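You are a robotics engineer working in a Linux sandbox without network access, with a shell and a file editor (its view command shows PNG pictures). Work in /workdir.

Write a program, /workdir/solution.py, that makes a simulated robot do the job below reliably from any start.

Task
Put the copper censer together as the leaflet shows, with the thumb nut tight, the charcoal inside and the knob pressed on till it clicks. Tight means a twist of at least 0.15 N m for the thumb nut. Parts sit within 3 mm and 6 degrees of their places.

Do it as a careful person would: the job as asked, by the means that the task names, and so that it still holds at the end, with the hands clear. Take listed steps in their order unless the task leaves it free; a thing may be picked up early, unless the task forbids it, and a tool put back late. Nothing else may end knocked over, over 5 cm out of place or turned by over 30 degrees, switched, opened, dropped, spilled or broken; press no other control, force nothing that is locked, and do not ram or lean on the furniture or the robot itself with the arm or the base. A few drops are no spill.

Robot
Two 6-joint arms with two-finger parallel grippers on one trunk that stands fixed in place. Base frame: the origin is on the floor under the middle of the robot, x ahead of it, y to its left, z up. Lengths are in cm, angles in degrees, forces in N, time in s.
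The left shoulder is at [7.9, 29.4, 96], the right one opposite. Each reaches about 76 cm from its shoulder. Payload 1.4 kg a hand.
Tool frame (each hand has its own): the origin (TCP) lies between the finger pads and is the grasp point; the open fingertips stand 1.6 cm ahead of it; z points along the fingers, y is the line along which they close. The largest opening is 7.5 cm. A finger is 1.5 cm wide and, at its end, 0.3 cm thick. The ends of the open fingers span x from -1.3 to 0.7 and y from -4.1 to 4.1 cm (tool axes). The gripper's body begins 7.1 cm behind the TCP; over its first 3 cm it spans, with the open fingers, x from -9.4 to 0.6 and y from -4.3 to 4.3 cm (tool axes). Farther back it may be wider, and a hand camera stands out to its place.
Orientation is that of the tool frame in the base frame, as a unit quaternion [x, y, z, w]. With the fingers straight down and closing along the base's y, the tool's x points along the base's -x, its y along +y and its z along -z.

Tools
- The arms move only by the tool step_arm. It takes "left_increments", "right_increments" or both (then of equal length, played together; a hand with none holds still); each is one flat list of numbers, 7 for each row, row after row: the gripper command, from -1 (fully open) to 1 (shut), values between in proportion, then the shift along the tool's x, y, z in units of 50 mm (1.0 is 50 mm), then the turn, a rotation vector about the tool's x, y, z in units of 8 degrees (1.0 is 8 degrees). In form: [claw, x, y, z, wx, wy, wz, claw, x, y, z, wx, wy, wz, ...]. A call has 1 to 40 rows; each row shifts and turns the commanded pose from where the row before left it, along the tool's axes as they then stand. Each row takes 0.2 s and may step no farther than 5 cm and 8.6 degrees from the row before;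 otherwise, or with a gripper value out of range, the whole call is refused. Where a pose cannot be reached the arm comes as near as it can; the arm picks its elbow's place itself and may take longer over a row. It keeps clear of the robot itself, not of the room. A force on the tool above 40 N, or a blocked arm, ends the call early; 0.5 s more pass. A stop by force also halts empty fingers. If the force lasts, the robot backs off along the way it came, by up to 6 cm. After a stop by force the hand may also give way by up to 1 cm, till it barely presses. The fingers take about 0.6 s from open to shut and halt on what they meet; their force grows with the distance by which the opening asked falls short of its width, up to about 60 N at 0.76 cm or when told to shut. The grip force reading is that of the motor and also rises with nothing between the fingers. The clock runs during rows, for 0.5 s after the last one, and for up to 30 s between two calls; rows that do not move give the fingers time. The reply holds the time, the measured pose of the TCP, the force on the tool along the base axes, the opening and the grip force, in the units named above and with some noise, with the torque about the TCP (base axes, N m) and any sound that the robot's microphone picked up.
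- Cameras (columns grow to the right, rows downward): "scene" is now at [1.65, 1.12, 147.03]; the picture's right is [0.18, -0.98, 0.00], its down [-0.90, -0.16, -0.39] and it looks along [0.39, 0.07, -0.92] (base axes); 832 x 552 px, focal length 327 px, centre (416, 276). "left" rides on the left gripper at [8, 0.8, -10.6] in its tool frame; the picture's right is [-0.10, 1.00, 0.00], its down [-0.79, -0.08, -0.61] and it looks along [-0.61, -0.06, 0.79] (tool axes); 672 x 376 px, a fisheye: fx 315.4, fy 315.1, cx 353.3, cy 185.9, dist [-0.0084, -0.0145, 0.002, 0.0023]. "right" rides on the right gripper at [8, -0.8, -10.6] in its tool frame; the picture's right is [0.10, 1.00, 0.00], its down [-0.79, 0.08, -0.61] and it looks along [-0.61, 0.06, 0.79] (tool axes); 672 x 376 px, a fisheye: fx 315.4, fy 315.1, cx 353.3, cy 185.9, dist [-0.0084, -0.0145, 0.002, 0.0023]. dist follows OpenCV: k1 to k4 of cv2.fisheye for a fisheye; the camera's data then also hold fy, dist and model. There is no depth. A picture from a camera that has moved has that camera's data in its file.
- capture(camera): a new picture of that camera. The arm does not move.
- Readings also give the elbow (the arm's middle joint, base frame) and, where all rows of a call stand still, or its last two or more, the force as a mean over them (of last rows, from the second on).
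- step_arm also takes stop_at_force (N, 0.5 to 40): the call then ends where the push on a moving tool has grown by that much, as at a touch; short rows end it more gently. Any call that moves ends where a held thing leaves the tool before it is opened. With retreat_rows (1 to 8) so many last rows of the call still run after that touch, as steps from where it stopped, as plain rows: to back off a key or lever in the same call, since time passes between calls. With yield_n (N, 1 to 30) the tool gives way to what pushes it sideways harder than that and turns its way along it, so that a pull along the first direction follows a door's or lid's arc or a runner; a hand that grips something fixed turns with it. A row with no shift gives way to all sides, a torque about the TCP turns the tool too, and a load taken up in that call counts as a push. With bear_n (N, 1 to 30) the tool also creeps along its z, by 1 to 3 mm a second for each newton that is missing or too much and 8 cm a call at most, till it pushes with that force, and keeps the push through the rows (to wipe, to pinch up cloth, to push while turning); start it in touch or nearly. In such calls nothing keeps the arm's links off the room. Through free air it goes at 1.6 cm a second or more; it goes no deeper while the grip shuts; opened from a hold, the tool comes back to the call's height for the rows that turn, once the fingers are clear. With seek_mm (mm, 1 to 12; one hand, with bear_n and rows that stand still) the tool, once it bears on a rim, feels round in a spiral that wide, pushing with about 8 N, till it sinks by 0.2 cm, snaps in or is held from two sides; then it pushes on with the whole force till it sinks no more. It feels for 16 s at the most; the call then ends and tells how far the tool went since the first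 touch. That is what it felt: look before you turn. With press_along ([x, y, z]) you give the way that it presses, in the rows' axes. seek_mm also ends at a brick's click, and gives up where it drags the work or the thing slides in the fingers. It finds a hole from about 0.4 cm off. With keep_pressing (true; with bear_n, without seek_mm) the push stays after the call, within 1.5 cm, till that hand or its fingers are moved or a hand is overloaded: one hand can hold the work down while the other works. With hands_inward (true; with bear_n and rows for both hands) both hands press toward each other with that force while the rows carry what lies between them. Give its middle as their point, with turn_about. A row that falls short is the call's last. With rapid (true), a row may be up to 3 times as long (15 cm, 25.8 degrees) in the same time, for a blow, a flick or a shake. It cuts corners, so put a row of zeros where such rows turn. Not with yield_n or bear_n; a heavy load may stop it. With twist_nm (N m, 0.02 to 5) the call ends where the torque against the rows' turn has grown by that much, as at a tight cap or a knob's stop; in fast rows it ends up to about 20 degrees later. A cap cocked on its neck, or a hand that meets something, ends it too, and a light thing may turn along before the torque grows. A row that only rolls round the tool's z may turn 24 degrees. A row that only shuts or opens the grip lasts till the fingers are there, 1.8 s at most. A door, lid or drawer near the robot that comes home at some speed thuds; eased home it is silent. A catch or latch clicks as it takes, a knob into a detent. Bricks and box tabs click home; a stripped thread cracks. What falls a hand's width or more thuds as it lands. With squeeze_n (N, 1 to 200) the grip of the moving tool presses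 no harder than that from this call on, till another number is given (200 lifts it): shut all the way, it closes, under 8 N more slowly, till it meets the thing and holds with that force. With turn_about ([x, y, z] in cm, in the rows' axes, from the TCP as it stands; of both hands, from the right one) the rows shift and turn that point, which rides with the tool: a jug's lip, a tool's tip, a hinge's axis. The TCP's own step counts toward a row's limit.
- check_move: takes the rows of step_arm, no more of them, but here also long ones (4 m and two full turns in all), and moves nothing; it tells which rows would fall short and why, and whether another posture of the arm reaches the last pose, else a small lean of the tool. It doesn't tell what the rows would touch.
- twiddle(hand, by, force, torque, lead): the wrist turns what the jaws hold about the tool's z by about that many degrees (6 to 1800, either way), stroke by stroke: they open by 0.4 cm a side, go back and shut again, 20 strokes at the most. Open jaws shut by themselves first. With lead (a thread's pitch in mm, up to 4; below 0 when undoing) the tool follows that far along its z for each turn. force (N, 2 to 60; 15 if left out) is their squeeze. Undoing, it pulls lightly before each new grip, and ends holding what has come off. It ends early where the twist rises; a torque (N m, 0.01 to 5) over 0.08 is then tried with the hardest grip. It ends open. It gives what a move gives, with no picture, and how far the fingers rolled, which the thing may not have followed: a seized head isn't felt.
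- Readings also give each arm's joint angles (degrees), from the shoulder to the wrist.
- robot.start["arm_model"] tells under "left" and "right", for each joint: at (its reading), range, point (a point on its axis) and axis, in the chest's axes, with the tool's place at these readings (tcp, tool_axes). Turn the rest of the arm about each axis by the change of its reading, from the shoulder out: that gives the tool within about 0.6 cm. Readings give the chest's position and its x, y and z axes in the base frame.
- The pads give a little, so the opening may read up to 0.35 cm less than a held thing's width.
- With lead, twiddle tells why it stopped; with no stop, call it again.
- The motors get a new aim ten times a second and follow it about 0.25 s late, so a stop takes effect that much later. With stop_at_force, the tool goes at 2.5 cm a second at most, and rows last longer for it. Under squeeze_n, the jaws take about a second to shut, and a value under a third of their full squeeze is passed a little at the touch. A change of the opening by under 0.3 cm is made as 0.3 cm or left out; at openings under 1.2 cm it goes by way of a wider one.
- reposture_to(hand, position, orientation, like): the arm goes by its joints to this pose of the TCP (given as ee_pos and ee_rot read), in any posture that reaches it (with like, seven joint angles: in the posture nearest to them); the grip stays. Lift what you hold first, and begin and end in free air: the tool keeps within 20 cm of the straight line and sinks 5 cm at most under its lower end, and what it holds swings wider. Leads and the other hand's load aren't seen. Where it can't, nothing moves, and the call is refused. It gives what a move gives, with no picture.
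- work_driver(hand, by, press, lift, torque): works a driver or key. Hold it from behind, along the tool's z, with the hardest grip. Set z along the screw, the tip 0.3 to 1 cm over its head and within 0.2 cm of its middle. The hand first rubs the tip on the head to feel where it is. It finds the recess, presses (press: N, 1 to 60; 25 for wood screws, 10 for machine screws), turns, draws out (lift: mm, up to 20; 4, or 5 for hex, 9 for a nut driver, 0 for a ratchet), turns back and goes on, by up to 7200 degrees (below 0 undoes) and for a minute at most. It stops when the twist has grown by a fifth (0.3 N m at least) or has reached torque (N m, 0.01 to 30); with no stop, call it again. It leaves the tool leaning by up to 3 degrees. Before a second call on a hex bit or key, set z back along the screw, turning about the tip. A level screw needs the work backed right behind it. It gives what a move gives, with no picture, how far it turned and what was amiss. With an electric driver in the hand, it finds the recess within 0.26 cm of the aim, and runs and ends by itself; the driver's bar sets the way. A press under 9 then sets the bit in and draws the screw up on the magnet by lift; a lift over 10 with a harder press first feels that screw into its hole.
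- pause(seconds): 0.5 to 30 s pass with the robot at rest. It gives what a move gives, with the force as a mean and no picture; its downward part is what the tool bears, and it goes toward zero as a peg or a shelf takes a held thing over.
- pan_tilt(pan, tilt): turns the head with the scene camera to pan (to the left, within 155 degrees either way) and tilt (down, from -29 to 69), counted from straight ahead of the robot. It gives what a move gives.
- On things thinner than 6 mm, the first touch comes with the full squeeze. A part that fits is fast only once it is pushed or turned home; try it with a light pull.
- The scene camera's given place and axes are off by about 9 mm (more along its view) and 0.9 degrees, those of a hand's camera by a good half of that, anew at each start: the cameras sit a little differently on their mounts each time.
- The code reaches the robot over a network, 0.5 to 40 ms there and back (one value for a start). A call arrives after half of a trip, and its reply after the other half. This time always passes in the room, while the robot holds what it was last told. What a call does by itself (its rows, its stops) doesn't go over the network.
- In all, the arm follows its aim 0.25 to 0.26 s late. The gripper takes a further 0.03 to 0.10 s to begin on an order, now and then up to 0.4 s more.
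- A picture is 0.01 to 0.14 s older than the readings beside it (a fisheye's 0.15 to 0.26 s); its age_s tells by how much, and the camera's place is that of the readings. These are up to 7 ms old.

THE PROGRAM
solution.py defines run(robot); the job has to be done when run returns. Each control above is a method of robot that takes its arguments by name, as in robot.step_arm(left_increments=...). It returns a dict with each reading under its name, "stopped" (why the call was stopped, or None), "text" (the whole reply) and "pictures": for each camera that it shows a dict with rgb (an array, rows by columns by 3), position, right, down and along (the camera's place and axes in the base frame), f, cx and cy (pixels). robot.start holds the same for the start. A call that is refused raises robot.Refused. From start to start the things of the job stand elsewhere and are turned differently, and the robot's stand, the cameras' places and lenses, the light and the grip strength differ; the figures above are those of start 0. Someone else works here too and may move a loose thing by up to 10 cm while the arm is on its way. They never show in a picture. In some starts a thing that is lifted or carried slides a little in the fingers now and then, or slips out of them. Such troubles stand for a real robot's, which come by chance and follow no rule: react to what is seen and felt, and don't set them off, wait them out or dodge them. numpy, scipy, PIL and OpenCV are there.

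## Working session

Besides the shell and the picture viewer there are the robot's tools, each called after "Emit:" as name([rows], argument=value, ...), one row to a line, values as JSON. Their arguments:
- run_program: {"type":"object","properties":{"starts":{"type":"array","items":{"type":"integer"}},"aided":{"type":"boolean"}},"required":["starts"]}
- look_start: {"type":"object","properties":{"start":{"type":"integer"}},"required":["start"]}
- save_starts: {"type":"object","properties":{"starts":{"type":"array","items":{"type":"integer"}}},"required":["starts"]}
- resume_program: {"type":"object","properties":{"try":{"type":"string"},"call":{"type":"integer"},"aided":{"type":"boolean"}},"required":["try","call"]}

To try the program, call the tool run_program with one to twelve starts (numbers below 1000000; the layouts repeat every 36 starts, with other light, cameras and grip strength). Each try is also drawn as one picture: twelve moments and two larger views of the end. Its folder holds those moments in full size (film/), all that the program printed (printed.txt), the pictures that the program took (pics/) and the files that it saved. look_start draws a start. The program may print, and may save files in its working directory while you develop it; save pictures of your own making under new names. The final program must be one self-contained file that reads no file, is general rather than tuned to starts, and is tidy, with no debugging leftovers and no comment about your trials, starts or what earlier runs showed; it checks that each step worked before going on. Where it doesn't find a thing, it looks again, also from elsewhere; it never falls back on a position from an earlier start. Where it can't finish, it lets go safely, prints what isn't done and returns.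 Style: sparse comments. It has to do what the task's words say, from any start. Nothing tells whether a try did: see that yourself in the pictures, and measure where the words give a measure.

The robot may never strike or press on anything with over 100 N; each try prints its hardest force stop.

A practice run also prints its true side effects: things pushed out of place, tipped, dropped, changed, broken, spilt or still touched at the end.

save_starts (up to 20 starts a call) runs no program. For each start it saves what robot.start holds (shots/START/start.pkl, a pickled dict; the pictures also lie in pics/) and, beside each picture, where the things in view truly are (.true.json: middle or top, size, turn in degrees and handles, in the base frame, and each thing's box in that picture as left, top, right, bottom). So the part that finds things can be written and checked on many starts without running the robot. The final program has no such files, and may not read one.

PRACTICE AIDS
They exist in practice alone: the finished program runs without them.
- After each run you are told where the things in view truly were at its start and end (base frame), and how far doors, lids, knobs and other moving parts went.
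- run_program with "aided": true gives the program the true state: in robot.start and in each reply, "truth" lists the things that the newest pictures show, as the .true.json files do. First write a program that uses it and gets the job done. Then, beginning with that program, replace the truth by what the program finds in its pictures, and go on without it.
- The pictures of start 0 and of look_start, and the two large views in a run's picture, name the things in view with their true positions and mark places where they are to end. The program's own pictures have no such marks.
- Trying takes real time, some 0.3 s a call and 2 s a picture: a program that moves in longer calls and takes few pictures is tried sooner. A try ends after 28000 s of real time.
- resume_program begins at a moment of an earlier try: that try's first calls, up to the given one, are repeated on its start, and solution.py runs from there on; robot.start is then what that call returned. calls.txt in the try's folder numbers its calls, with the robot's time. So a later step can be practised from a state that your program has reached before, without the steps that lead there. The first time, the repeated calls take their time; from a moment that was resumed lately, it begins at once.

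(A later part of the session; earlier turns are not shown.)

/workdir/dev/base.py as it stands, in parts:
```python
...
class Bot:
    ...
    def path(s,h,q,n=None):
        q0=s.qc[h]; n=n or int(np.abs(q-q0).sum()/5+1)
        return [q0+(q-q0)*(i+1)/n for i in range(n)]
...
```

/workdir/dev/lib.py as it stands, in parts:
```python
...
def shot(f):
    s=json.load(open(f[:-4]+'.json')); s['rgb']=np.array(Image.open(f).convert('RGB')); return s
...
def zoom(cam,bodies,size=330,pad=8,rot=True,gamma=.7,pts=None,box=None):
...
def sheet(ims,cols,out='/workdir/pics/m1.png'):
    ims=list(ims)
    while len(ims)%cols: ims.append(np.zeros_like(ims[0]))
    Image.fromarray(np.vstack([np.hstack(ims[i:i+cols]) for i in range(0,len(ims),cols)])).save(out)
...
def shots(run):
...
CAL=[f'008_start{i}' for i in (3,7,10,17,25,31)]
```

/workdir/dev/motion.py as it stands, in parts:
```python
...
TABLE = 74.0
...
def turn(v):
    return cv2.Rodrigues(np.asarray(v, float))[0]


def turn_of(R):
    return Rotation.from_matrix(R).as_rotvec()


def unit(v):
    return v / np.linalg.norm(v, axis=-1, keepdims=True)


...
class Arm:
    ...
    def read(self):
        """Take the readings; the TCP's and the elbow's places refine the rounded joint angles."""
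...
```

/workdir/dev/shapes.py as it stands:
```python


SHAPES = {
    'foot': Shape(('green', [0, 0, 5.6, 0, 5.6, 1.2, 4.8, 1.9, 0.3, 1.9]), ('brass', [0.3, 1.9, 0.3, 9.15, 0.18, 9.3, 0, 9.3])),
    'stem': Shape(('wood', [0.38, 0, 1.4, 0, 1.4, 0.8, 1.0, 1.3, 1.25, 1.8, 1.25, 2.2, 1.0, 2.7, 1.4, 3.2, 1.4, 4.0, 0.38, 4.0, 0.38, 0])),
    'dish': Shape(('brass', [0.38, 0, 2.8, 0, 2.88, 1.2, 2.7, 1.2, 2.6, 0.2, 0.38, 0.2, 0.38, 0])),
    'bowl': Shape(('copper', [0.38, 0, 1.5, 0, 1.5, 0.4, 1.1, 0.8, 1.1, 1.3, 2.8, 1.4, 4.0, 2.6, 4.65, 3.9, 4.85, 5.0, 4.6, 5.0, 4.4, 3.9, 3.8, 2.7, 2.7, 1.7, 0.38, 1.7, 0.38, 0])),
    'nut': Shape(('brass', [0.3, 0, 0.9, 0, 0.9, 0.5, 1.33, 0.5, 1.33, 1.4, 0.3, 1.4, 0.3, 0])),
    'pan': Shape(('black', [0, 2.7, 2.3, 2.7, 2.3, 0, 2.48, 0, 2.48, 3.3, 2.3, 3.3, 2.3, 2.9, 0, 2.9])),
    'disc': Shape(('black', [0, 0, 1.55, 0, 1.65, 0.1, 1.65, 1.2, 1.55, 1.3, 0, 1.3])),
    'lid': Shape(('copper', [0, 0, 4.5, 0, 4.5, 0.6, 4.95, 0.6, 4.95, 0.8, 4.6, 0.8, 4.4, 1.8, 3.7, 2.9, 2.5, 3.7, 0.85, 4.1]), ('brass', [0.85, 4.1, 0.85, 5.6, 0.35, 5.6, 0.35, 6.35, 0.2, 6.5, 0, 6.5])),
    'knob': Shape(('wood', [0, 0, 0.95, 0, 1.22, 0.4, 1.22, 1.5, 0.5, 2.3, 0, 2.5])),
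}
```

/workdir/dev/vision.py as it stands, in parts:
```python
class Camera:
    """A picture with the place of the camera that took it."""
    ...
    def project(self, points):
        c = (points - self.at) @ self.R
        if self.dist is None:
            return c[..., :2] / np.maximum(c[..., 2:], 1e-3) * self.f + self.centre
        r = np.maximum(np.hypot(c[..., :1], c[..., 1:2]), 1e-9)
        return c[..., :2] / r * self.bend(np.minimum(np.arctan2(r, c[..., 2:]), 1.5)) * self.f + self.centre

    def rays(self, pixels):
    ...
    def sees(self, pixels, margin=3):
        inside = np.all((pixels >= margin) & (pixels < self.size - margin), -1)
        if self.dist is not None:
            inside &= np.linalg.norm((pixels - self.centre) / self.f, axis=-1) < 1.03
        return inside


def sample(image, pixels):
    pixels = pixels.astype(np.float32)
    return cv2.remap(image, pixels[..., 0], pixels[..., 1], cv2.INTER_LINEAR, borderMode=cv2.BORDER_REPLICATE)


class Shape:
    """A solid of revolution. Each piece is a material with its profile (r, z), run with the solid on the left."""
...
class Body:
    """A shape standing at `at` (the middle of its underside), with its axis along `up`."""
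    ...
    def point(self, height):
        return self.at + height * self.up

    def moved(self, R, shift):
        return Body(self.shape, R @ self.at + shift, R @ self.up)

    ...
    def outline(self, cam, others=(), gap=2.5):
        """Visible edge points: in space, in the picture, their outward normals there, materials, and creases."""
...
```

View /workdir/pics/m1.png

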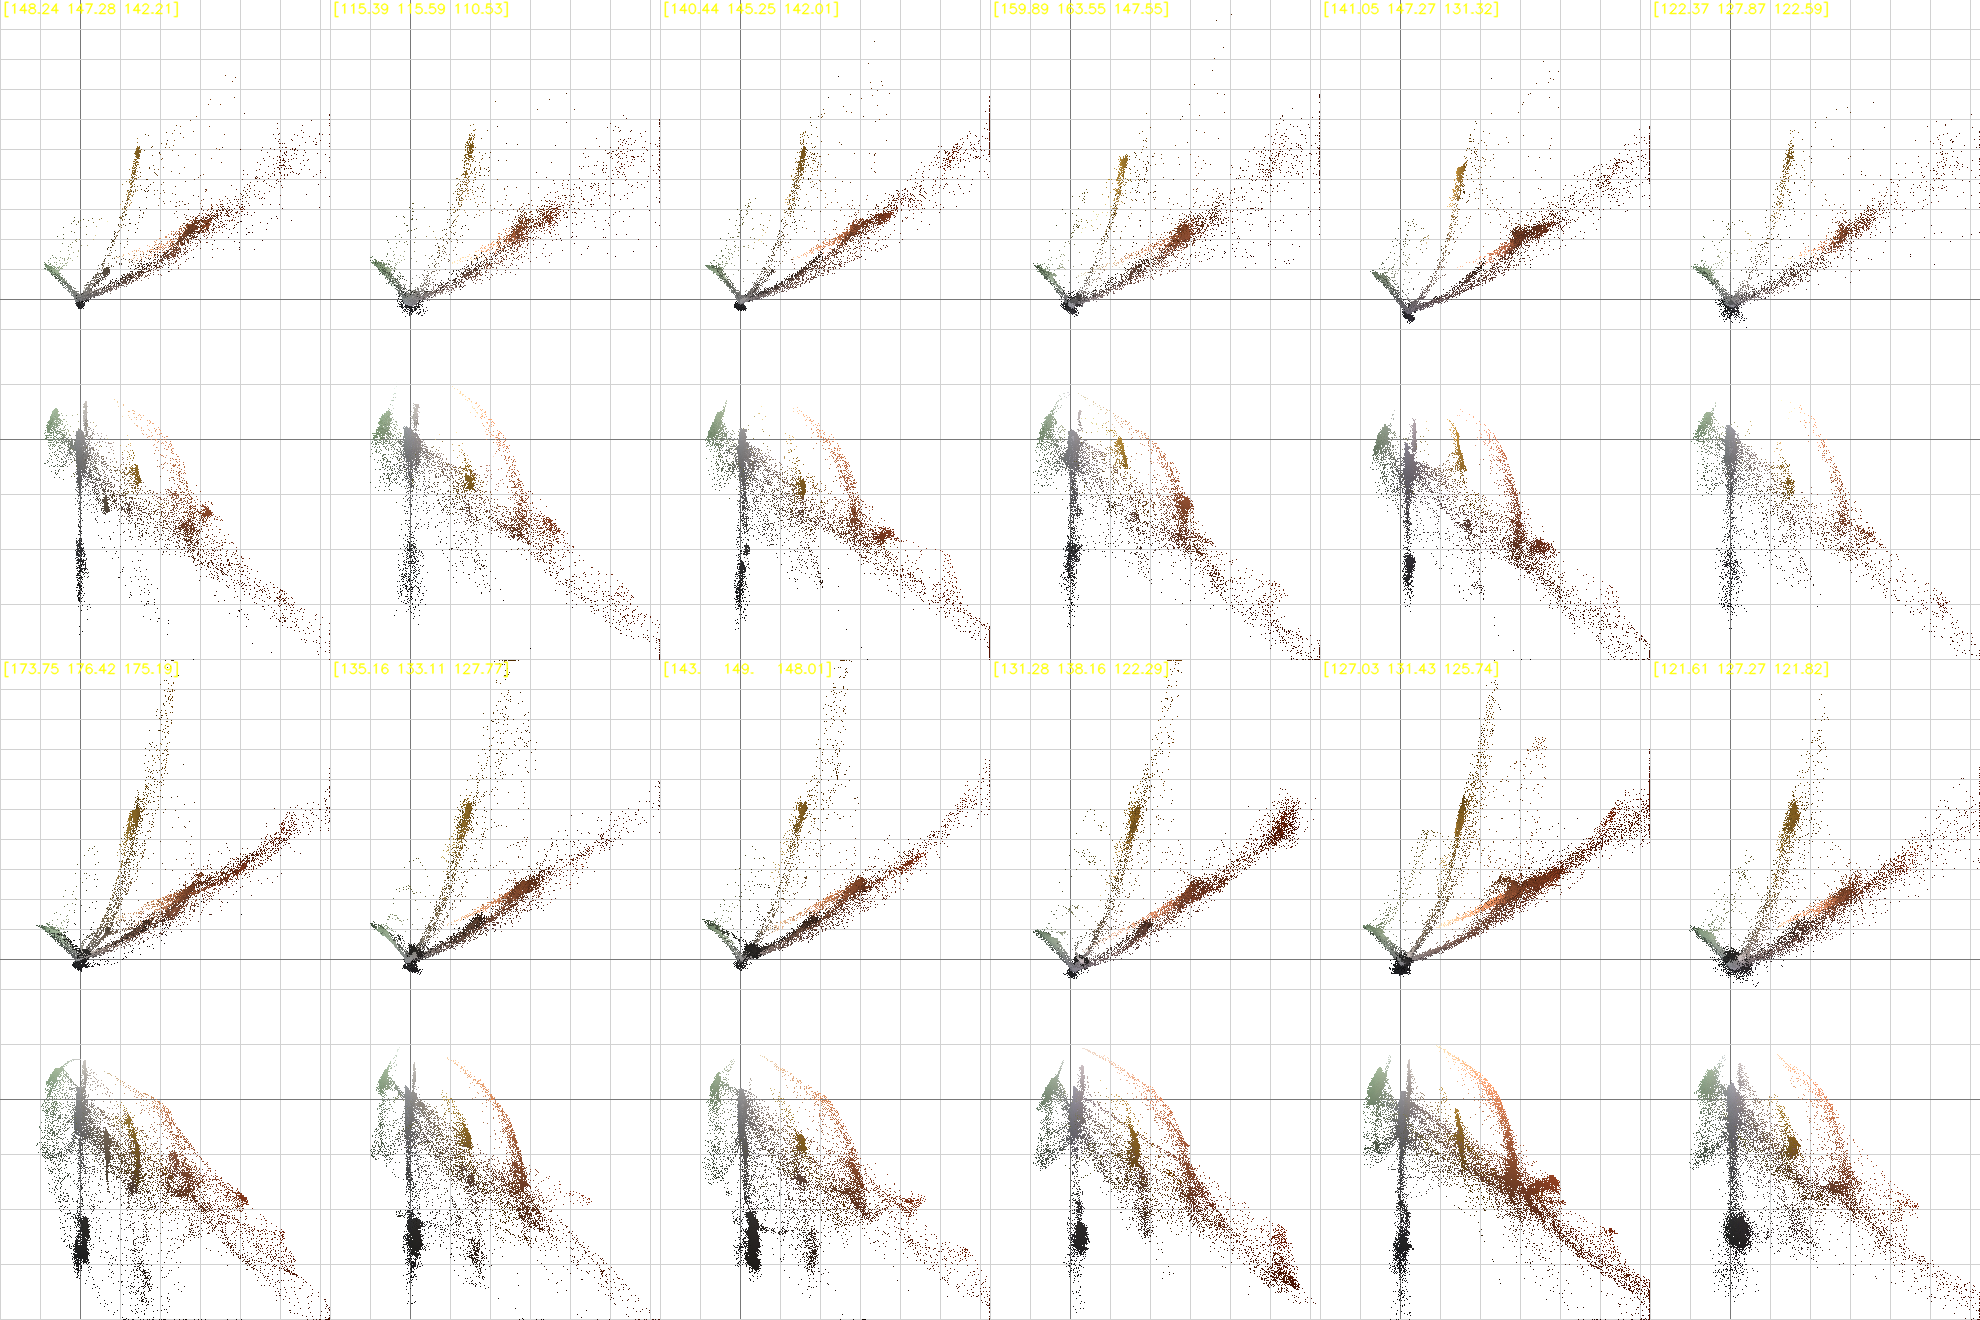

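```bash
cd /workdir; cat > dev/sight.py <<'E'


def ramp(x, a, b):
    return np.clip((x - a) / (b - a), 0, 1)


def table_colour(cam):
    """The grey of the table's middle, which the other colours are measured against."""
    grid = np.stack(np.meshgrid(np.arange(43, 55, 0.5), np.arange(-20, 20, 0.5), [TABLE]), -1).reshape(1, -1, 3)
    uv = cam.project(grid)
    px = sample(cv2.blur(cam.rgb, (3, 3)), uv)[cam.sees(uv)]
    px = px[px.mean(1) > 0.6 * np.percentile(px.mean(1), 75)]
    tint = np.log((px[:, 0] + px[:, 1] + 8) / (px[:, 2] + 4))
    return np.median(px[tint <= np.percentile(tint, 50)], 0)


def materials(cam, grey):
    """For each material, a map of how much each pixel looks like it."""
    c = np.log((cv2.GaussianBlur(cam.rgb, (0, 0), 0.7) + 4) / (grey + 4)).astype(np.float32)
    u, v, light = c[..., 0] - c[..., 1], c[..., 1] - c[..., 2], c[..., 1]
    yellow = ramp(v - 1.3 * u, 0.12, 0.32)
    red = ramp(u, 0.14, 0.22) * (1 - yellow)
    shiny = u + 0.25 * light
    smooth = cv2.GaussianBlur(np.dstack([u, v]), (0, 0), 1.0)
    return {'green': ramp(u, -0.035, -0.075) * ramp(v, 0.03, 0.09) * ramp(light, -1.1, -0.8),
            'brass': yellow * ramp(u, 0.0, 0.08),
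            'copper': red * ramp(shiny, 0.12, 0.24),
            'wood': red * ramp(shiny, 0.36, 0.22) * ramp(light, -0.25, -0.5),
            'black': ramp(light, -0.65, -0.9) * ramp(u, 0.2, 0.1),
            'table': ramp(np.abs(smooth[..., 0]), 0.09, 0.05) * ramp(np.abs(smooth[..., 1]), 0.08, 0.05)
            * ramp(light, -0.8, -0.6) * ramp(light, 0.3, 0.2)}


def stuff_along(cam, stuff, pixels):
    out = np.zeros(pixels.shape[:2], np.float32)
    for material in set(stuff):
        out[stuff == material] = sample(cam.looks[material], pixels[stuff == material])
    return out


def search(cam, body, reach, others=(), scales=(1.0,)):
    """Slide the body's outline over the picture, up to `reach` cm; gives the best score and the body placed there."""
    X, uv, normal, stuff, crease = body.outline(cam, others)
    middle = body.point(body.shape.height / 2)
    far, centre = np.linalg.norm(middle - cam.at), cam.project(middle)
    if (~crease).sum() < 6:
        return 0.0, body
    take = np.flatnonzero(~crease)[::1 + len(X) // 70]
    uv, normal, stuff = uv[take], normal[take], stuff[take]
    pixel = far / cam.f[0]
    band = np.clip(0.14 * body.shape.radius / pixel, 1.5, 5)
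    steps = np.arange(-np.ceil(reach / pixel / (0.6 * band)), reach / pixel / (0.6 * band) + 1) * 0.6 * band
    shifts = np.stack(np.meshgrid(steps, steps), -1).reshape(1, -1, 2)[:, :32000]
    best = (-1.0, None, None)
    for scale in scales:
        at = centre + (uv - centre) * scale
        inner, core, outer = (stuff_along(cam, stuff, p[:, None] + shifts) for p in
                              (at - band * normal, centre + 0.5 * (at - centre), at + band * normal))
        hidden = sample(cam.hidden, at[:, None] + shifts)
        score = ((1 - hidden) * (0.75 * inner + 0.25 * core - outer)).sum(0)
        score /= np.maximum((1 - hidden).sum(0), 0.6 * len(at))
        if score.max() > best[0]:
            best = (float(score.max()), shifts[0, score.argmax()], scale)
    score, shift, scale = best
    return score, body.moved(np.eye(3), cam.at + cam.rays(centre + shift) * far / scale - middle)


def match(cam, body, others, reach):
    """Look across the outline for the picture's edges; gives the points, normals, offsets in pixels and weights."""
    X, uv, normal, stuff, crease = body.outline(cam, others)
    keep = sample(cam.hidden, uv[None])[0] < 0.5 if len(X) else slice(None)
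    X, uv, normal, stuff, crease = X[keep], uv[keep], normal[keep], stuff[keep], crease[keep]
    if not len(X):
        return X, normal, np.zeros(0), np.zeros(0)
    s = np.arange(-reach - 3, reach + 3.1, 0.5)
    line = uv[:, None] + s[:, None] * normal[:, None]
    beside = normal[:, None, ::-1] * [1, -1]
    colour = sum(sample(cam.rgb, line + k * beside) for k in (-1, 0, 1)) / 3
    change = colour[:, 8:-4] - colour[:, 4:-8]
    slope = np.linalg.norm(colour[:, 2:] - colour[:, :-2], axis=2)
    slope = cv2.GaussianBlur(slope, (5, 1), 1.0)
    like = stuff_along(cam, stuff, line)
    inside, outside = like[:, 1:-11], like[:, 11:-1]
    fits = np.where(crease[:, None], inside * ramp(-change.sum(2) / (colour[:, 4:-8].sum(2) + 20), 0.03, 0.3),
                    np.clip(inside - outside, 0, 1))
    mid = slope[:, 5:-5]
    peak = (mid >= slope[:, 4:-6]) & (mid > slope[:, 6:-4])
    merit = peak * fits * np.sqrt(mid) * np.exp(-0.5 * (s[6:-6] / reach) ** 2)
    rows, k = np.arange(len(X)), merit.argmax(1)
    a, b, c = (slope[rows, k + 5 + i] for i in (-1, 0, 1))
    offset = s[k + 6] + 0.25 * (a - c) / np.minimum(a - 2 * b + c, -1e-6)
    weight = (merit[rows, k] > 0) * ramp(fits[rows, k], 0.15, 0.6) * ramp(b, 3, 14)
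    return X, normal, np.where(weight > 0, offset, 0), weight


def pull(cam, X, normal):
    """How many pixels each edge point moves along its normal for each cm that it moves in space."""
    uv = cam.project(X)
    return np.stack([((cam.project(X + 1e-3 * e) - uv) * normal).sum(1) * 1e3 for e in np.eye(3)], 1)


def trust(offset, weight, reach):
    return weight / (1 + (offset / (0.22 * reach)) ** 2) ** 2
E
cat >> dev/lib.py <<'E'
def prep(f,grey=None):
    cam=Camera(shot(f)); cam.grey=table_colour(cam) if grey is None else grey
    cam.looks=materials(cam,cam.grey); cam.hidden=np.zeros(cam.rgb.shape[:2],np.float32); return cam
def camfit(cam,B,sched=(8,6,4,3,2,2)):
    '''true camera pose from bodies at their true places'''
    for reach in sched:
        H=np.diag([1/9]*3+[1/.1**2]*3); g=np.zeros(6); n=0;ss=0
        for b in B:
            X,nr,off,w=match(cam,b,[o for o in B if o is not b],reach)
            if len(X)<5: continue
            G=pull(cam,X,nr); J=-np.c_[G,np.cross(X-cam.at,G)]; w=trust(off,w,reach)
            H+=J.T@(J*w[:,None]); g+=J.T@(w*off); n+=w.sum(); ss+=(w*off**2).sum()
        d=np.linalg.solve(H,g); cam.at=cam.at+d[:3]; cam.R=turn(d[3:])@cam.R
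    return n,(ss/max(n,1))**.5,np.sqrt(np.diag(np.linalg.inv(H)))*.5
def camstart(cam,B):
    P=[];U=[];W=[]
    for b in B:
        m=b.point(b.shape.height/2); far=np.linalg.norm(m-cam.at)
        if not cam.sees(cam.project(m),10): continue
        sc,nb=search(cam,b,.6+.1*far,scales=(.93,1,1.07))
        if sc>.5: P.append(m);U.append(cam.project(nb.point(b.shape.height/2)));W.append(sc)
    if not P: return 0
    from scipy.optimize import least_squares
    at,R=cam.at.copy(),cam.R.copy(); P=np.array(P);U=np.array(U)
    def f(x):
        cam.at=at+x[:3]; cam.R=turn(x[3:])@R
        return np.r_[(cam.project(P)-U).ravel()/2,x[:3]/1.0,x[3:]/.06]
    f(least_squares(f,np.zeros(6),loss='soft_l1').x); return len(P)
E
cat > /tmp/a.py <<'E'
exec(open('/workdir/dev/lib.py').read())
out=[]
for run in CAL:
    S=shots(run); grey={}; T=dict(S[0]['T'])
    for l in S:
        T.update(l['T'])
        cam=prep(l['file'],grey.get(l['cam'])); grey[l['cam']]=cam.grey
        if l['cam']=='scene' or l['arms'][l['cam']]['w']<7: continue
        B=[Body(SHAPES[k],p) for k,p in T.items()]
        at,R=cam.at.copy(),cam.R.copy()
        k=camstart(cam,B); n,rms,sd=camfit(cam,B)
        out.append(dict(run=run,file=l['file'],cam=l['cam'],grey=cam.grey,at0=at,R0=R,at=cam.at,R=cam.R,T=dict(T),n=n,rms=rms,sd=sd,arm=l['arms'][l['cam']],k=k))
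pickle.dump(out,open('dev/cal.pkl','wb'))
for o in out[:26]: print(o['file'][-13:],o['k'],int(o['n']),round(o['rms'],2),o['at']-o['at0'],np.degrees(turn_of(o['R']@o['R0'].T)),o['sd'][:3],o['arm']['q'].round())
ims=[]
for name in SHAPES:
    C=sorted([o for o in out if o['n']>150 and name in o['T'] and (lambda c:c.sees(c.project(o['T'][name]),50))(Camera({**shot(o['file']),'position':o['at']}))],key=lambda o:np.linalg.norm(o['at']-o['T'][name]))
    for o in C[:3]:
        cam=prep(o['file'],o['grey']); cam.at,cam.R=o['at'],o['R']
        ims.append(zoom(cam,[Body(SHAPES[name],o['T'][name])]))
sheet(ims,6)
E
time python3 /tmp/a.py
```

```text
/009_left.png 7 221 0.23 [-0.57  0.52  1.27] [-0.79 -1.16 -1.67] [0.04 0.03 0.05] [ 34.   5. 104.  62.  90.   0.]
/016_left.png 7 218 0.24 [-0.59  0.47  1.22] [-0.76 -1.26 -1.67] [0.04 0.03 0.05] [ 34.   5. 104.  62.  90.   0.]
/018_left.png 6 200 0.26 [-0.4   0.79  0.92] [-0.72 -1.22 -1.55] [0.03 0.02 0.04] [43. 35. 81. 49. 90. -0.]
/021_left.png 6 158 0.27 [-0.12  0.49  0.8 ] [-1.3  -0.41 -2.05] [0.04 0.03 0.03] [43. 52. 51. 76. 90.  0.]
/023_left.png 8 239 0.26 [-0.79  0.34  1.07] [-1.06 -1.06 -1.95] [0.02 0.02 0.02] [39. 49. 59. 73. 90. 46.]
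/026_left.png 4 231 0.22 [0.07 0.04 1.08] [-0.83 -0.63 -1.32] [0.03 0.02 0.02] [ 48.  48.  59.  73.  90. -46.]
/028_left.png 6 188 0.26 [-0.71  0.78  0.89] [-0.1  -1.42 -2.11] [0.03 0.02 0.04] [43. 20. 91. 40. 89.  1.]
/031_left.png 6 204 0.24 [-0.74  1.04  0.86] [-0.03 -1.53 -1.64] [0.02 0.02 0.03] [ 44.  16. 115.   8.  91.  -0.]
/033_left.png 5 174 0.25 [-0.46  1.19  0.48] [-0.53 -1.62 -1.52] [0.02 0.02 0.03] [ 54.  23. 110.   7.  89.   0.]
/036_left.png 5 223 0.22 [-0.65  0.69  1.1 ] [-0.38 -1.2  -1.98] [0.01 0.01 0.01] [ 44.  20. 124.  11.  90.  -0.]
/039_left.png 8 241 0.25 [-1.22  0.88  1.04] [ 0.46 -1.74 -1.82] [0.02 0.01 0.02] [ 22.   2. 155. -17.  89.   1.]
/042_left.png 7 245 0.21 [-0.78  0.84  1.18] [-0.22 -1.23 -1.66] [0.01 0.01 0.01] [ 26.  26. 115.  14.  90.  -0.]
/045_left.png 3 87 0.26 [-0.59  0.94  0.74] [-0.45 -1.99 -1.83] [0.04 0.02 0.02] [27. 57. 58. 44. 90.  0.]
051_right.png 6 154 0.28 [ 0.22 -0.73 -0.4 ] [-2.83  0.45  1.65] [0.06 0.04 0.07] [ 34.   5. 104.  62.  89.   2.]
058_right.png 6 164 0.27 [ 0.2  -0.76 -0.4 ] [-2.81  0.37  1.69] [0.05 0.04 0.06] [ 34.   5. 104.  62.  89.   2.]
060_right.png 5 161 0.26 [ 0.89 -0.75 -0.03] [-3.57  0.64  1.79] [0.04 0.03 0.03] [43. 35. 81. 49. 90. -0.]
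063_right.png 5 175 0.25 [ 0.71 -0.45 -0.1 ] [-3.86  0.48  1.97] [0.03 0.03 0.02] [43. 53. 50. 77. 90.  1.]
065_right.png 5 173 0.25 [ 0.98 -0.32 -0.13] [-2.72  0.09  2.07] [0.04 0.02 0.02] [ 47.  49.  60.  72.  90. -46.]
068_right.png 7 233 0.28 [ 0.42 -0.65 -0.09] [-3.02  1.5   2.64] [0.02 0.02 0.01] [39. 49. 59. 73. 90. 46.]
070_right.png 4 147 0.24 [ 0.74 -0.74 -0.37] [-3.92  0.53  1.17] [0.05 0.04 0.04] [43. 19. 92. 40. 90.  0.]
073_right.png 4 180 0.24 [ 0.89 -0.85 -0.3 ] [-4.23  0.26  0.92] [0.02 0.02 0.03] [ 43.  16. 116.   8.  89.  -0.]
075_right.png 6 186 0.28 [ 0.41 -0.6  -0.27] [-2.76  0.64  2.2 ] [0.02 0.02 0.03] [ 33.  15. 113.  41.  90.   0.]
078_right.png 4 190 0.22 [ 0.53 -0.46 -0.17] [-3.36  1.21  1.59] [0.02 0.02 0.02] [29. 36. 84. 35. 89. -0.]
080_right.png 6 265 0.24 [ 0.45 -0.17  0.03] [-2.01  2.17  2.1 ] [0.02 0.01 0.02] [  9.   8. 137.  25.  90.   0.]
083_right.png 1 84 0.15 [0.09 0.09 0.  ] [-1.26  2.15  1.14] [0.19 0.05 0.16] [-1. 55. 60. 49. 89. -0.]
087_right.png 6 319 0.22 [ 0.3   0.07 -0.19] [-0.62  3.06  1.79] [0.01 0.01 0.01] [-15. -12. 153.  15.  90.   0.]
real	1m47.055s
user	1m41.801s
sys	0m2.940s
```

View /workdir/pics/m1.png

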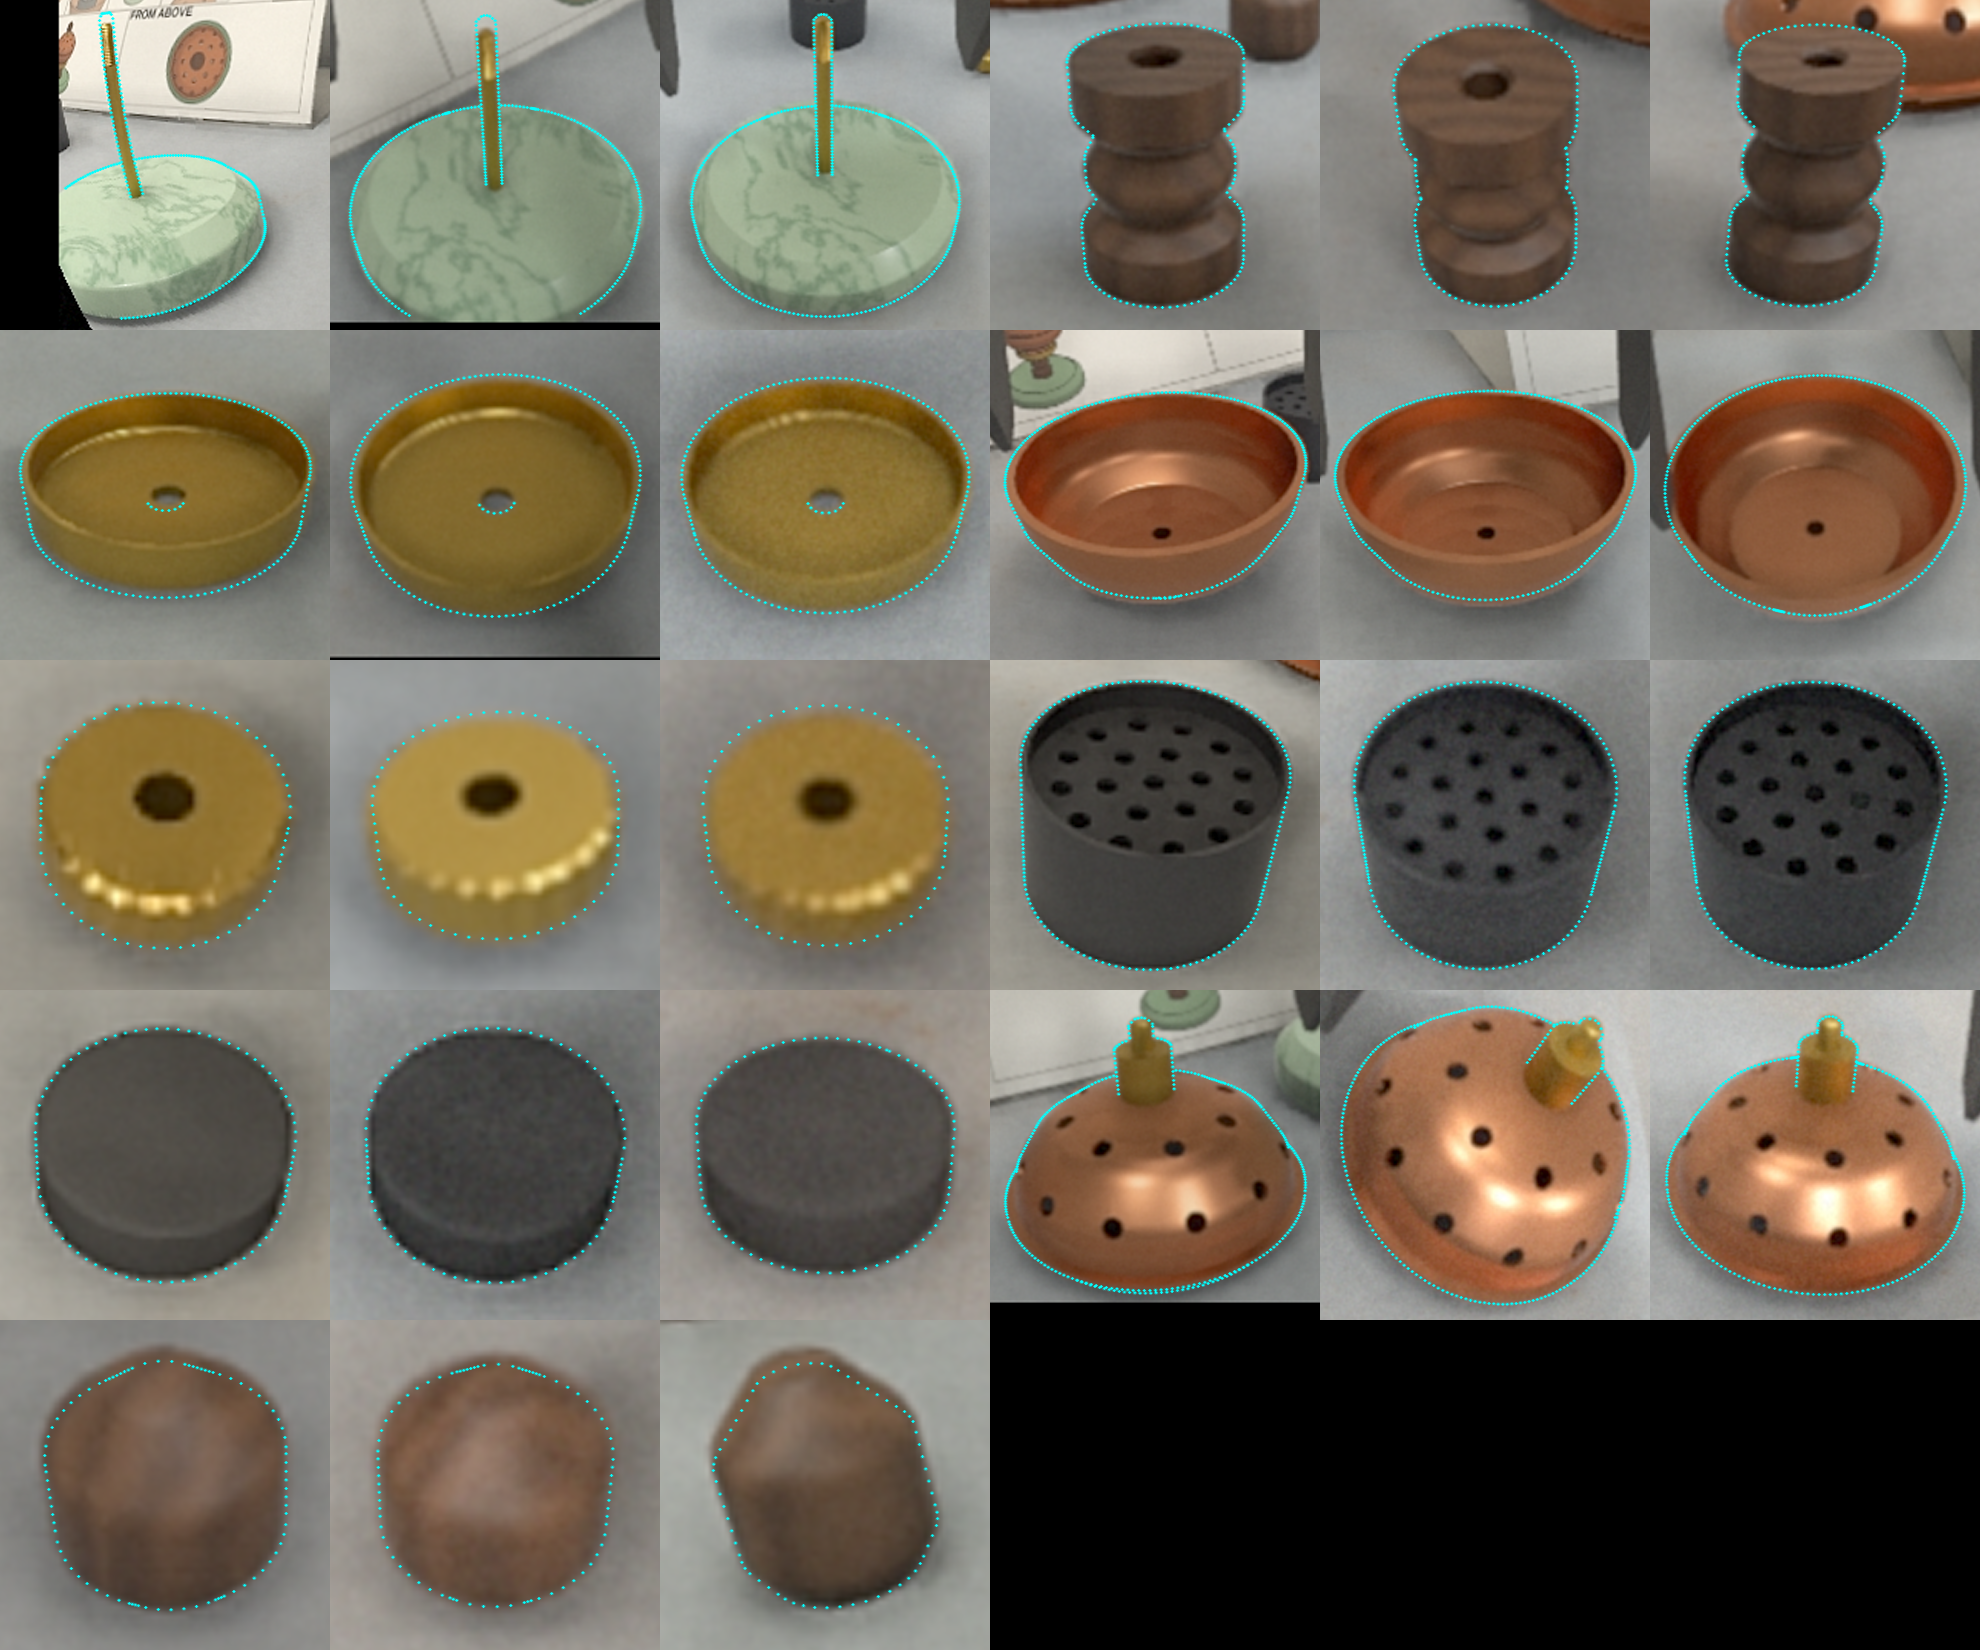

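```bash
cd /workdir
cat > dev/bundle.py <<'E'
exec(open('/workdir/dev/lib.py').read())
P=dict(fR=5.6,fb=.05,fh1=1.2,fr2=4.8,fh2=1.9,rr=.29,rH=9.2,rc=.15,rz=.2,
 sR=1.4,sz1=.8,sn=1.0,sz2=1.3,sb=1.25,sz3=1.85,sz4=2.15,sz5=2.7,sz6=3.2,sH=4.0,sh=.37,sR0=1.4,
 dR0=2.8,dR=2.88,dH=1.2,df=.25,dh=.35,
 bf=1.5,bfz=.4,bn=1.1,b1r=2.8,b1z=1.3,b2r=3.7,b2z=2.1,b3r=4.3,b3z=3.0,b4r=4.7,b4z=4.0,bR=4.85,bH=5.,bi=4.6,bfl=1.7,bh=.33,
 nb=.9,nz=.5,nR=1.31,nH=1.4,nh=.3,nc=.05,
 pR0=2.48,pR=2.48,pH=3.3,pi=2.3,cR=1.65,cH=1.3,cc=.08,
 ls=4.5,lz=.6,lR=4.95,lz2=.8,l0=4.6,l1r=4.4,l1z=1.8,l2r=3.7,l2z=2.9,l3r=2.5,l3z=3.7,l4z=4.1,hr=.85,hz=5.6,tr=.32,tH=6.5,
 k0=.95,kR=1.23,kz1=.4,kz2=1.6,k3r=.5,k3z=2.4,kH=2.5)
if os.path.exists('dev/prof.json'): P.update(json.load(open('dev/prof.json')))
def spec(p):
    globals().update(p)
    return {
 'foot':([('green',[0,0,fR-fb,0,fR,fb,fR,fh1,fr2,fh2,rr,fh2]),('brass',[rr,fh2,rr,rH-rz,rr-rc,rH,0,rH])],[]),
 'stem':([('wood',[sh,0,sR0,0,sR0,sz1,sn,sz2,sb,sz3,sb,sz4,sn,sz5,sR,sz6,sR,sH,sh,sH,sh,0])],[sh,sH]),
 'dish':([('brass',[1,0,dR0,0,dR,dH,dR-.17,dH,dR0-.17,df,dh,df,dh,0,1,0])],[]),
 'bowl':([('copper',[bh,0,bf,0,bf,bfz,bn,.8,bn,1.2,b1r,b1z,b2r,b2z,b3r,b3z,b4r,b4z,bR,bH,bi,bH,b4r-.25,b4z,b3r-.25,b3z,2.8,bfl,bh,bfl,bh,0])],[bi,bH,bh,bfl]),
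 'nut':([('brass',[nh,0,nb,0,nb,nz,nR,nz,nR,nH-nc,nR-nc,nH,nh,nH,nh,0])],[nh,nH]),
 'pan':([('black',[0,2.7,pi,2.7,pi,0,pR0,0,pR,pH,pi,pH,pi,2.9,0,2.9])],[]),
 'disc':([('black',[0,0,cR-cc,0,cR,cc,cR,cH-cc,cR-cc,cH,0,cH])],[]),
 'lid':([('copper',[0,0,ls,0,ls,lz,lR,lz,lR,lz2,l0,lz2,l1r,l1z,l2r,l2z,l3r,l3z,hr,l4z]),('brass',[hr,l4z,hr,hz,tr,hz,tr,tH-.15,tr-.12,tH,0,tH])],[]),
 'knob':([('wood',[0,0,k0,0,kR,kz1,kR,kz2,k3r,k3z,0,kH])],[])}
def build(p): return {k:Shape(*v[0],creases=v[1]) for k,v in spec(p).items()}
V=[o for o in pickle.load(open('dev/cal.pkl','rb')) if o['n']>140 and o['k']>=4]
if 'bias' not in V[0]:
    for o in V: o['bias']=0
names=list(P); NP=len(names); P0=dict(P)
keys={}
for o in V:
    for k,p in o['T'].items(): keys.setdefault((o['run'],k,tuple(p)),len(keys))
cams={c:i for i,c in enumerate(sorted({(o['run'],o['cam']) for o in V}))}
dxy=np.zeros((len(keys),2)); bias=np.zeros(len(cams)); N=NP+2*len(keys)+len(cams)
for it,reach in enumerate(eval(sys.argv[1])):
    SH=build(P); D={k:[] for k in SH}
    for n in names:
        S2=build({**P,n:P[n]+1e-4})
        for k in SH: D[k].append(np.stack([S2[k].a-SH[k].a,S2[k].b-SH[k].b])/1e-4)
    D={k:np.array(v) for k,v in D.items()}
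    H=np.zeros((N,N)); g=np.zeros(N); keep=[]; st={k:[0,0,0] for k in SH}
    for o in V:
        cam=prep(o['file'],o['grey']); cam.at,cam.R=o['at'],o['R']; ci=cams[o['run'],o['cam']]
        B={k:Body(SH[k],p+np.r_[dxy[keys[o['run'],k,tuple(p)]],0]) for k,p in o['T'].items()}
        Js=[];Jc=[];r=[];W=[]
        for k,b in B.items():
            if not cam.sees(cam.project(b.at),-20): continue
            X,nr,off,w=match(cam,b,[x for x in B.values() if x is not b and np.linalg.norm(x.at-b.at)<22],reach)
            if (w>0).sum()<max(8,.5*len(w)): continue
            off=off-bias[ci]
            G=pull(cam,X,nr); w=trust(off,w,reach); d=X-b.at; rz_=np.c_[np.hypot(d[:,0],d[:,1]),d[:,2]]; s=b.shape
            Ln=np.linalg.norm(s.b-s.a,axis=1); t=np.clip(((rz_[:,None]-s.a)*s.run).sum(2)/Ln,0,1)
            i=np.linalg.norm(s.a+t[...,None]*(s.b-s.a)-rz_[:,None],axis=2).argmin(1); t=t[np.arange(len(i)),i]
            dv=D[k][:,0][:,i]*(1-t)[None,:,None]+D[k][:,1][:,i]*t[None,:,None]
            J=np.zeros((len(X),N)); J[:,:NP]=(dv[...,0]*(G[:,:2]*unit(d[:,:2])).sum(1)+dv[...,1]*G[:,2]).T
            j=NP+2*keys[o['run'],k,tuple(o['T'][k])]; J[:,j:j+2]=G[:,:2]; J[:,NP+2*len(keys)+ci]=1
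            Js.append(J);Jc.append(-np.c_[G,np.cross(X-cam.at,G)]);r.append(off);W.append(w)
            st[k]=np.add(st[k],[w.sum(),(w*off**2).sum(),len(w)])
        if not Js: continue
        J,C,r,w=np.vstack(Js),np.vstack(Jc),np.concatenate(r),np.concatenate(W)*4
        A=np.linalg.inv(C.T@(C*w[:,None])+np.diag([1]*3+[100]*3)); Bm=C.T@(J*w[:,None]); gc=C.T@(w*r)
        H+=J.T@(J*w[:,None])-Bm.T@A@Bm; g+=J.T@(w*r)-Bm.T@A@gc; keep.append((o,A,Bm,gc))
    pr=np.r_[np.full(NP,1/.03**2),np.full(2*len(keys),1/.01**2),np.full(len(cams),1/.1**2)]
    x=np.r_[[P[n]-P0[n] for n in names],dxy.ravel(),bias]
    d=np.linalg.solve(H+np.diag(pr),g-pr*x)
    for i,n in enumerate(names): P[n]+=d[i]
    dxy+=d[NP:NP+2*len(keys)].reshape(-1,2); bias+=d[NP+2*len(keys):]
    for o,A,Bm,gc in keep:
        c=A@(gc-Bm@d); o['at']=o['at']+c[:3]; o['R']=turn(c[3:])@o['R']
    print(it,{k:(round(float((v[1]/v[0])**.5),2),round(float(v[0]/v[2]),2)) for k,v in st.items()},flush=True)
print(' '.join(f'{n}={v:.3f}' for n,v in P.items())); print('bias',bias,'dxy',dxy.std())
json.dump(P,open('dev/prof.json','w'))
for o in V: o['Tf']={k:p+np.r_[dxy[keys[o['run'],k,tuple(p)]],0] for k,p in o['T'].items()}
pickle.dump(V,open('dev/cal.pkl','wb'))
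SH=build(P); ims=[]
for name in SH:
    C=sorted([o for o in V if name in o['T'] and (lambda c:c.sees(c.project(o['T'][name]),50))(Camera({**shot(o['file']),'position':o['at']}))],key=lambda o:np.linalg.norm(o['at']-o['T'][name])+3*abs(o['at'][2]-74)*0.3)
    for o in C[:2]:
        cam=prep(o['file'],o['grey']); cam.at,cam.R=o['at'],o['R']
        ims.append(zoom(cam,[Body(SH[name],o['Tf'][name])]))
sheet(ims,6)
import textwrap
with open('dev/shapes.py','w') as f:
    f.write('\n\nSHAPES = {\n')
    fm=lambda v:', '.join(f'{round(float(x),2):g}' for x in v)
    for k,(pc,cr) in spec(P).items():
        t=f"'{k}': Shape("+', '.join(f"('{m}', [{fm(v)}])" for m,v in pc)+(f', creases=[{fm(cr)}]' if cr else '')+'),'
        f.write(textwrap.fill(t,118,initial_indent='    ',subsequent_indent=' '*18)+'\n')
    f.write('}\n')
E
cp dev/cal.pkl dev/cal0.pkl; time python3 dev/bundle.py "(5,4,3,2,2)"
```

```text
0 {'foot': (0.56, 0.37), 'stem': (0.34, 0.76), 'dish': (0.54, 0.53), 'bowl': (0.53, 0.38), 'nut': (0.42, 0.69), 'pan': (0.3, 0.79), 'disc': (0.36, 0.72), 'lid': (0.41, 0.64), 'knob': (0.39, 0.73)}
1 {'foot': (0.43, 0.41), 'stem': (0.25, 0.79), 'dish': (0.35, 0.65), 'bowl': (0.34, 0.45), 'nut': (0.27, 0.78), 'pan': (0.18, 0.85), 'disc': (0.21, 0.81), 'lid': (0.3, 0.67), 'knob': (0.21, 0.86)}
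2 {'foot': (0.32, 0.42), 'stem': (0.21, 0.75), 'dish': (0.26, 0.64), 'bowl': (0.28, 0.42), 'nut': (0.22, 0.74), 'pan': (0.16, 0.83), 'disc': (0.17, 0.79), 'lid': (0.24, 0.63), 'knob': (0.17, 0.83)}
3 {'foot': (0.22, 0.39), 'stem': (0.17, 0.66), 'dish': (0.2, 0.56), 'bowl': (0.21, 0.35), 'nut': (0.18, 0.65), 'pan': (0.14, 0.76), 'disc': (0.15, 0.72), 'lid': (0.19, 0.55), 'knob': (0.15, 0.75)}
4 {'foot': (0.21, 0.42), 'stem': (0.17, 0.67), 'dish': (0.2, 0.57), 'bowl': (0.21, 0.35), 'nut': (0.18, 0.65), 'pan': (0.13, 0.76), 'disc': (0.14, 0.72), 'lid': (0.19, 0.55), 'knob': (0.15, 0.76)}
fR=5.594 fb=0.305 fh1=1.559 fr2=4.888 fh2=2.238 rr=0.293 rH=9.292 rc=0.099 rz=0.182 sR=1.399 sz1=0.844 sn=0.977 sz2=1.285 sb=1.269 sz3=1.870 sz4=2.081 sz5=2.653 sz6=3.119 sH=3.968 sh=0.362 sR0=1.394 dR0=2.756 dR=2.799 dH=1.183 df=0.222 dh=0.306 bf=1.604 bfz=0.397 bn=1.100 b1r=2.751 b1z=1.373 b2r=3.808 b2z=2.163 b3r=4.294 b3z=3.015 b4r=4.662 b4z=3.940 bR=4.838 bH=4.962 bi=4.497 bfl=1.786 bh=0.282 nb=0.935 nz=0.492 nR=1.369 nH=1.376 nh=0.289 nc=0.125 pR0=2.483 pR=2.470 pH=3.267 pi=2.300 cR=1.640 cH=1.282 cc=0.089 ls=4.457 lz=0.564 lR=4.943 lz2=0.777 l0=4.654 l1r=4.357 l1z=1.901 l2r=3.504 l2z=2.982 l3r=2.651 l3z=3.624 l4z=4.102 hr=0.839 hz=5.573 tr=0.347 tH=6.471 k0=1.010 kR=1.233 kz1=0.372 kz2=1.624 k3r=0.560 k3z=2.415 kH=2.500
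bias [-0.14 -0.19 -0.09 -0.09 -0.2  -0.06 -0.16 -0.22 -0.25 -0.07 -0.12 -0.06] dxy 0.021729858645347728
real	0m58.731s
user	1m33.845s
sys	0m0.830s
```

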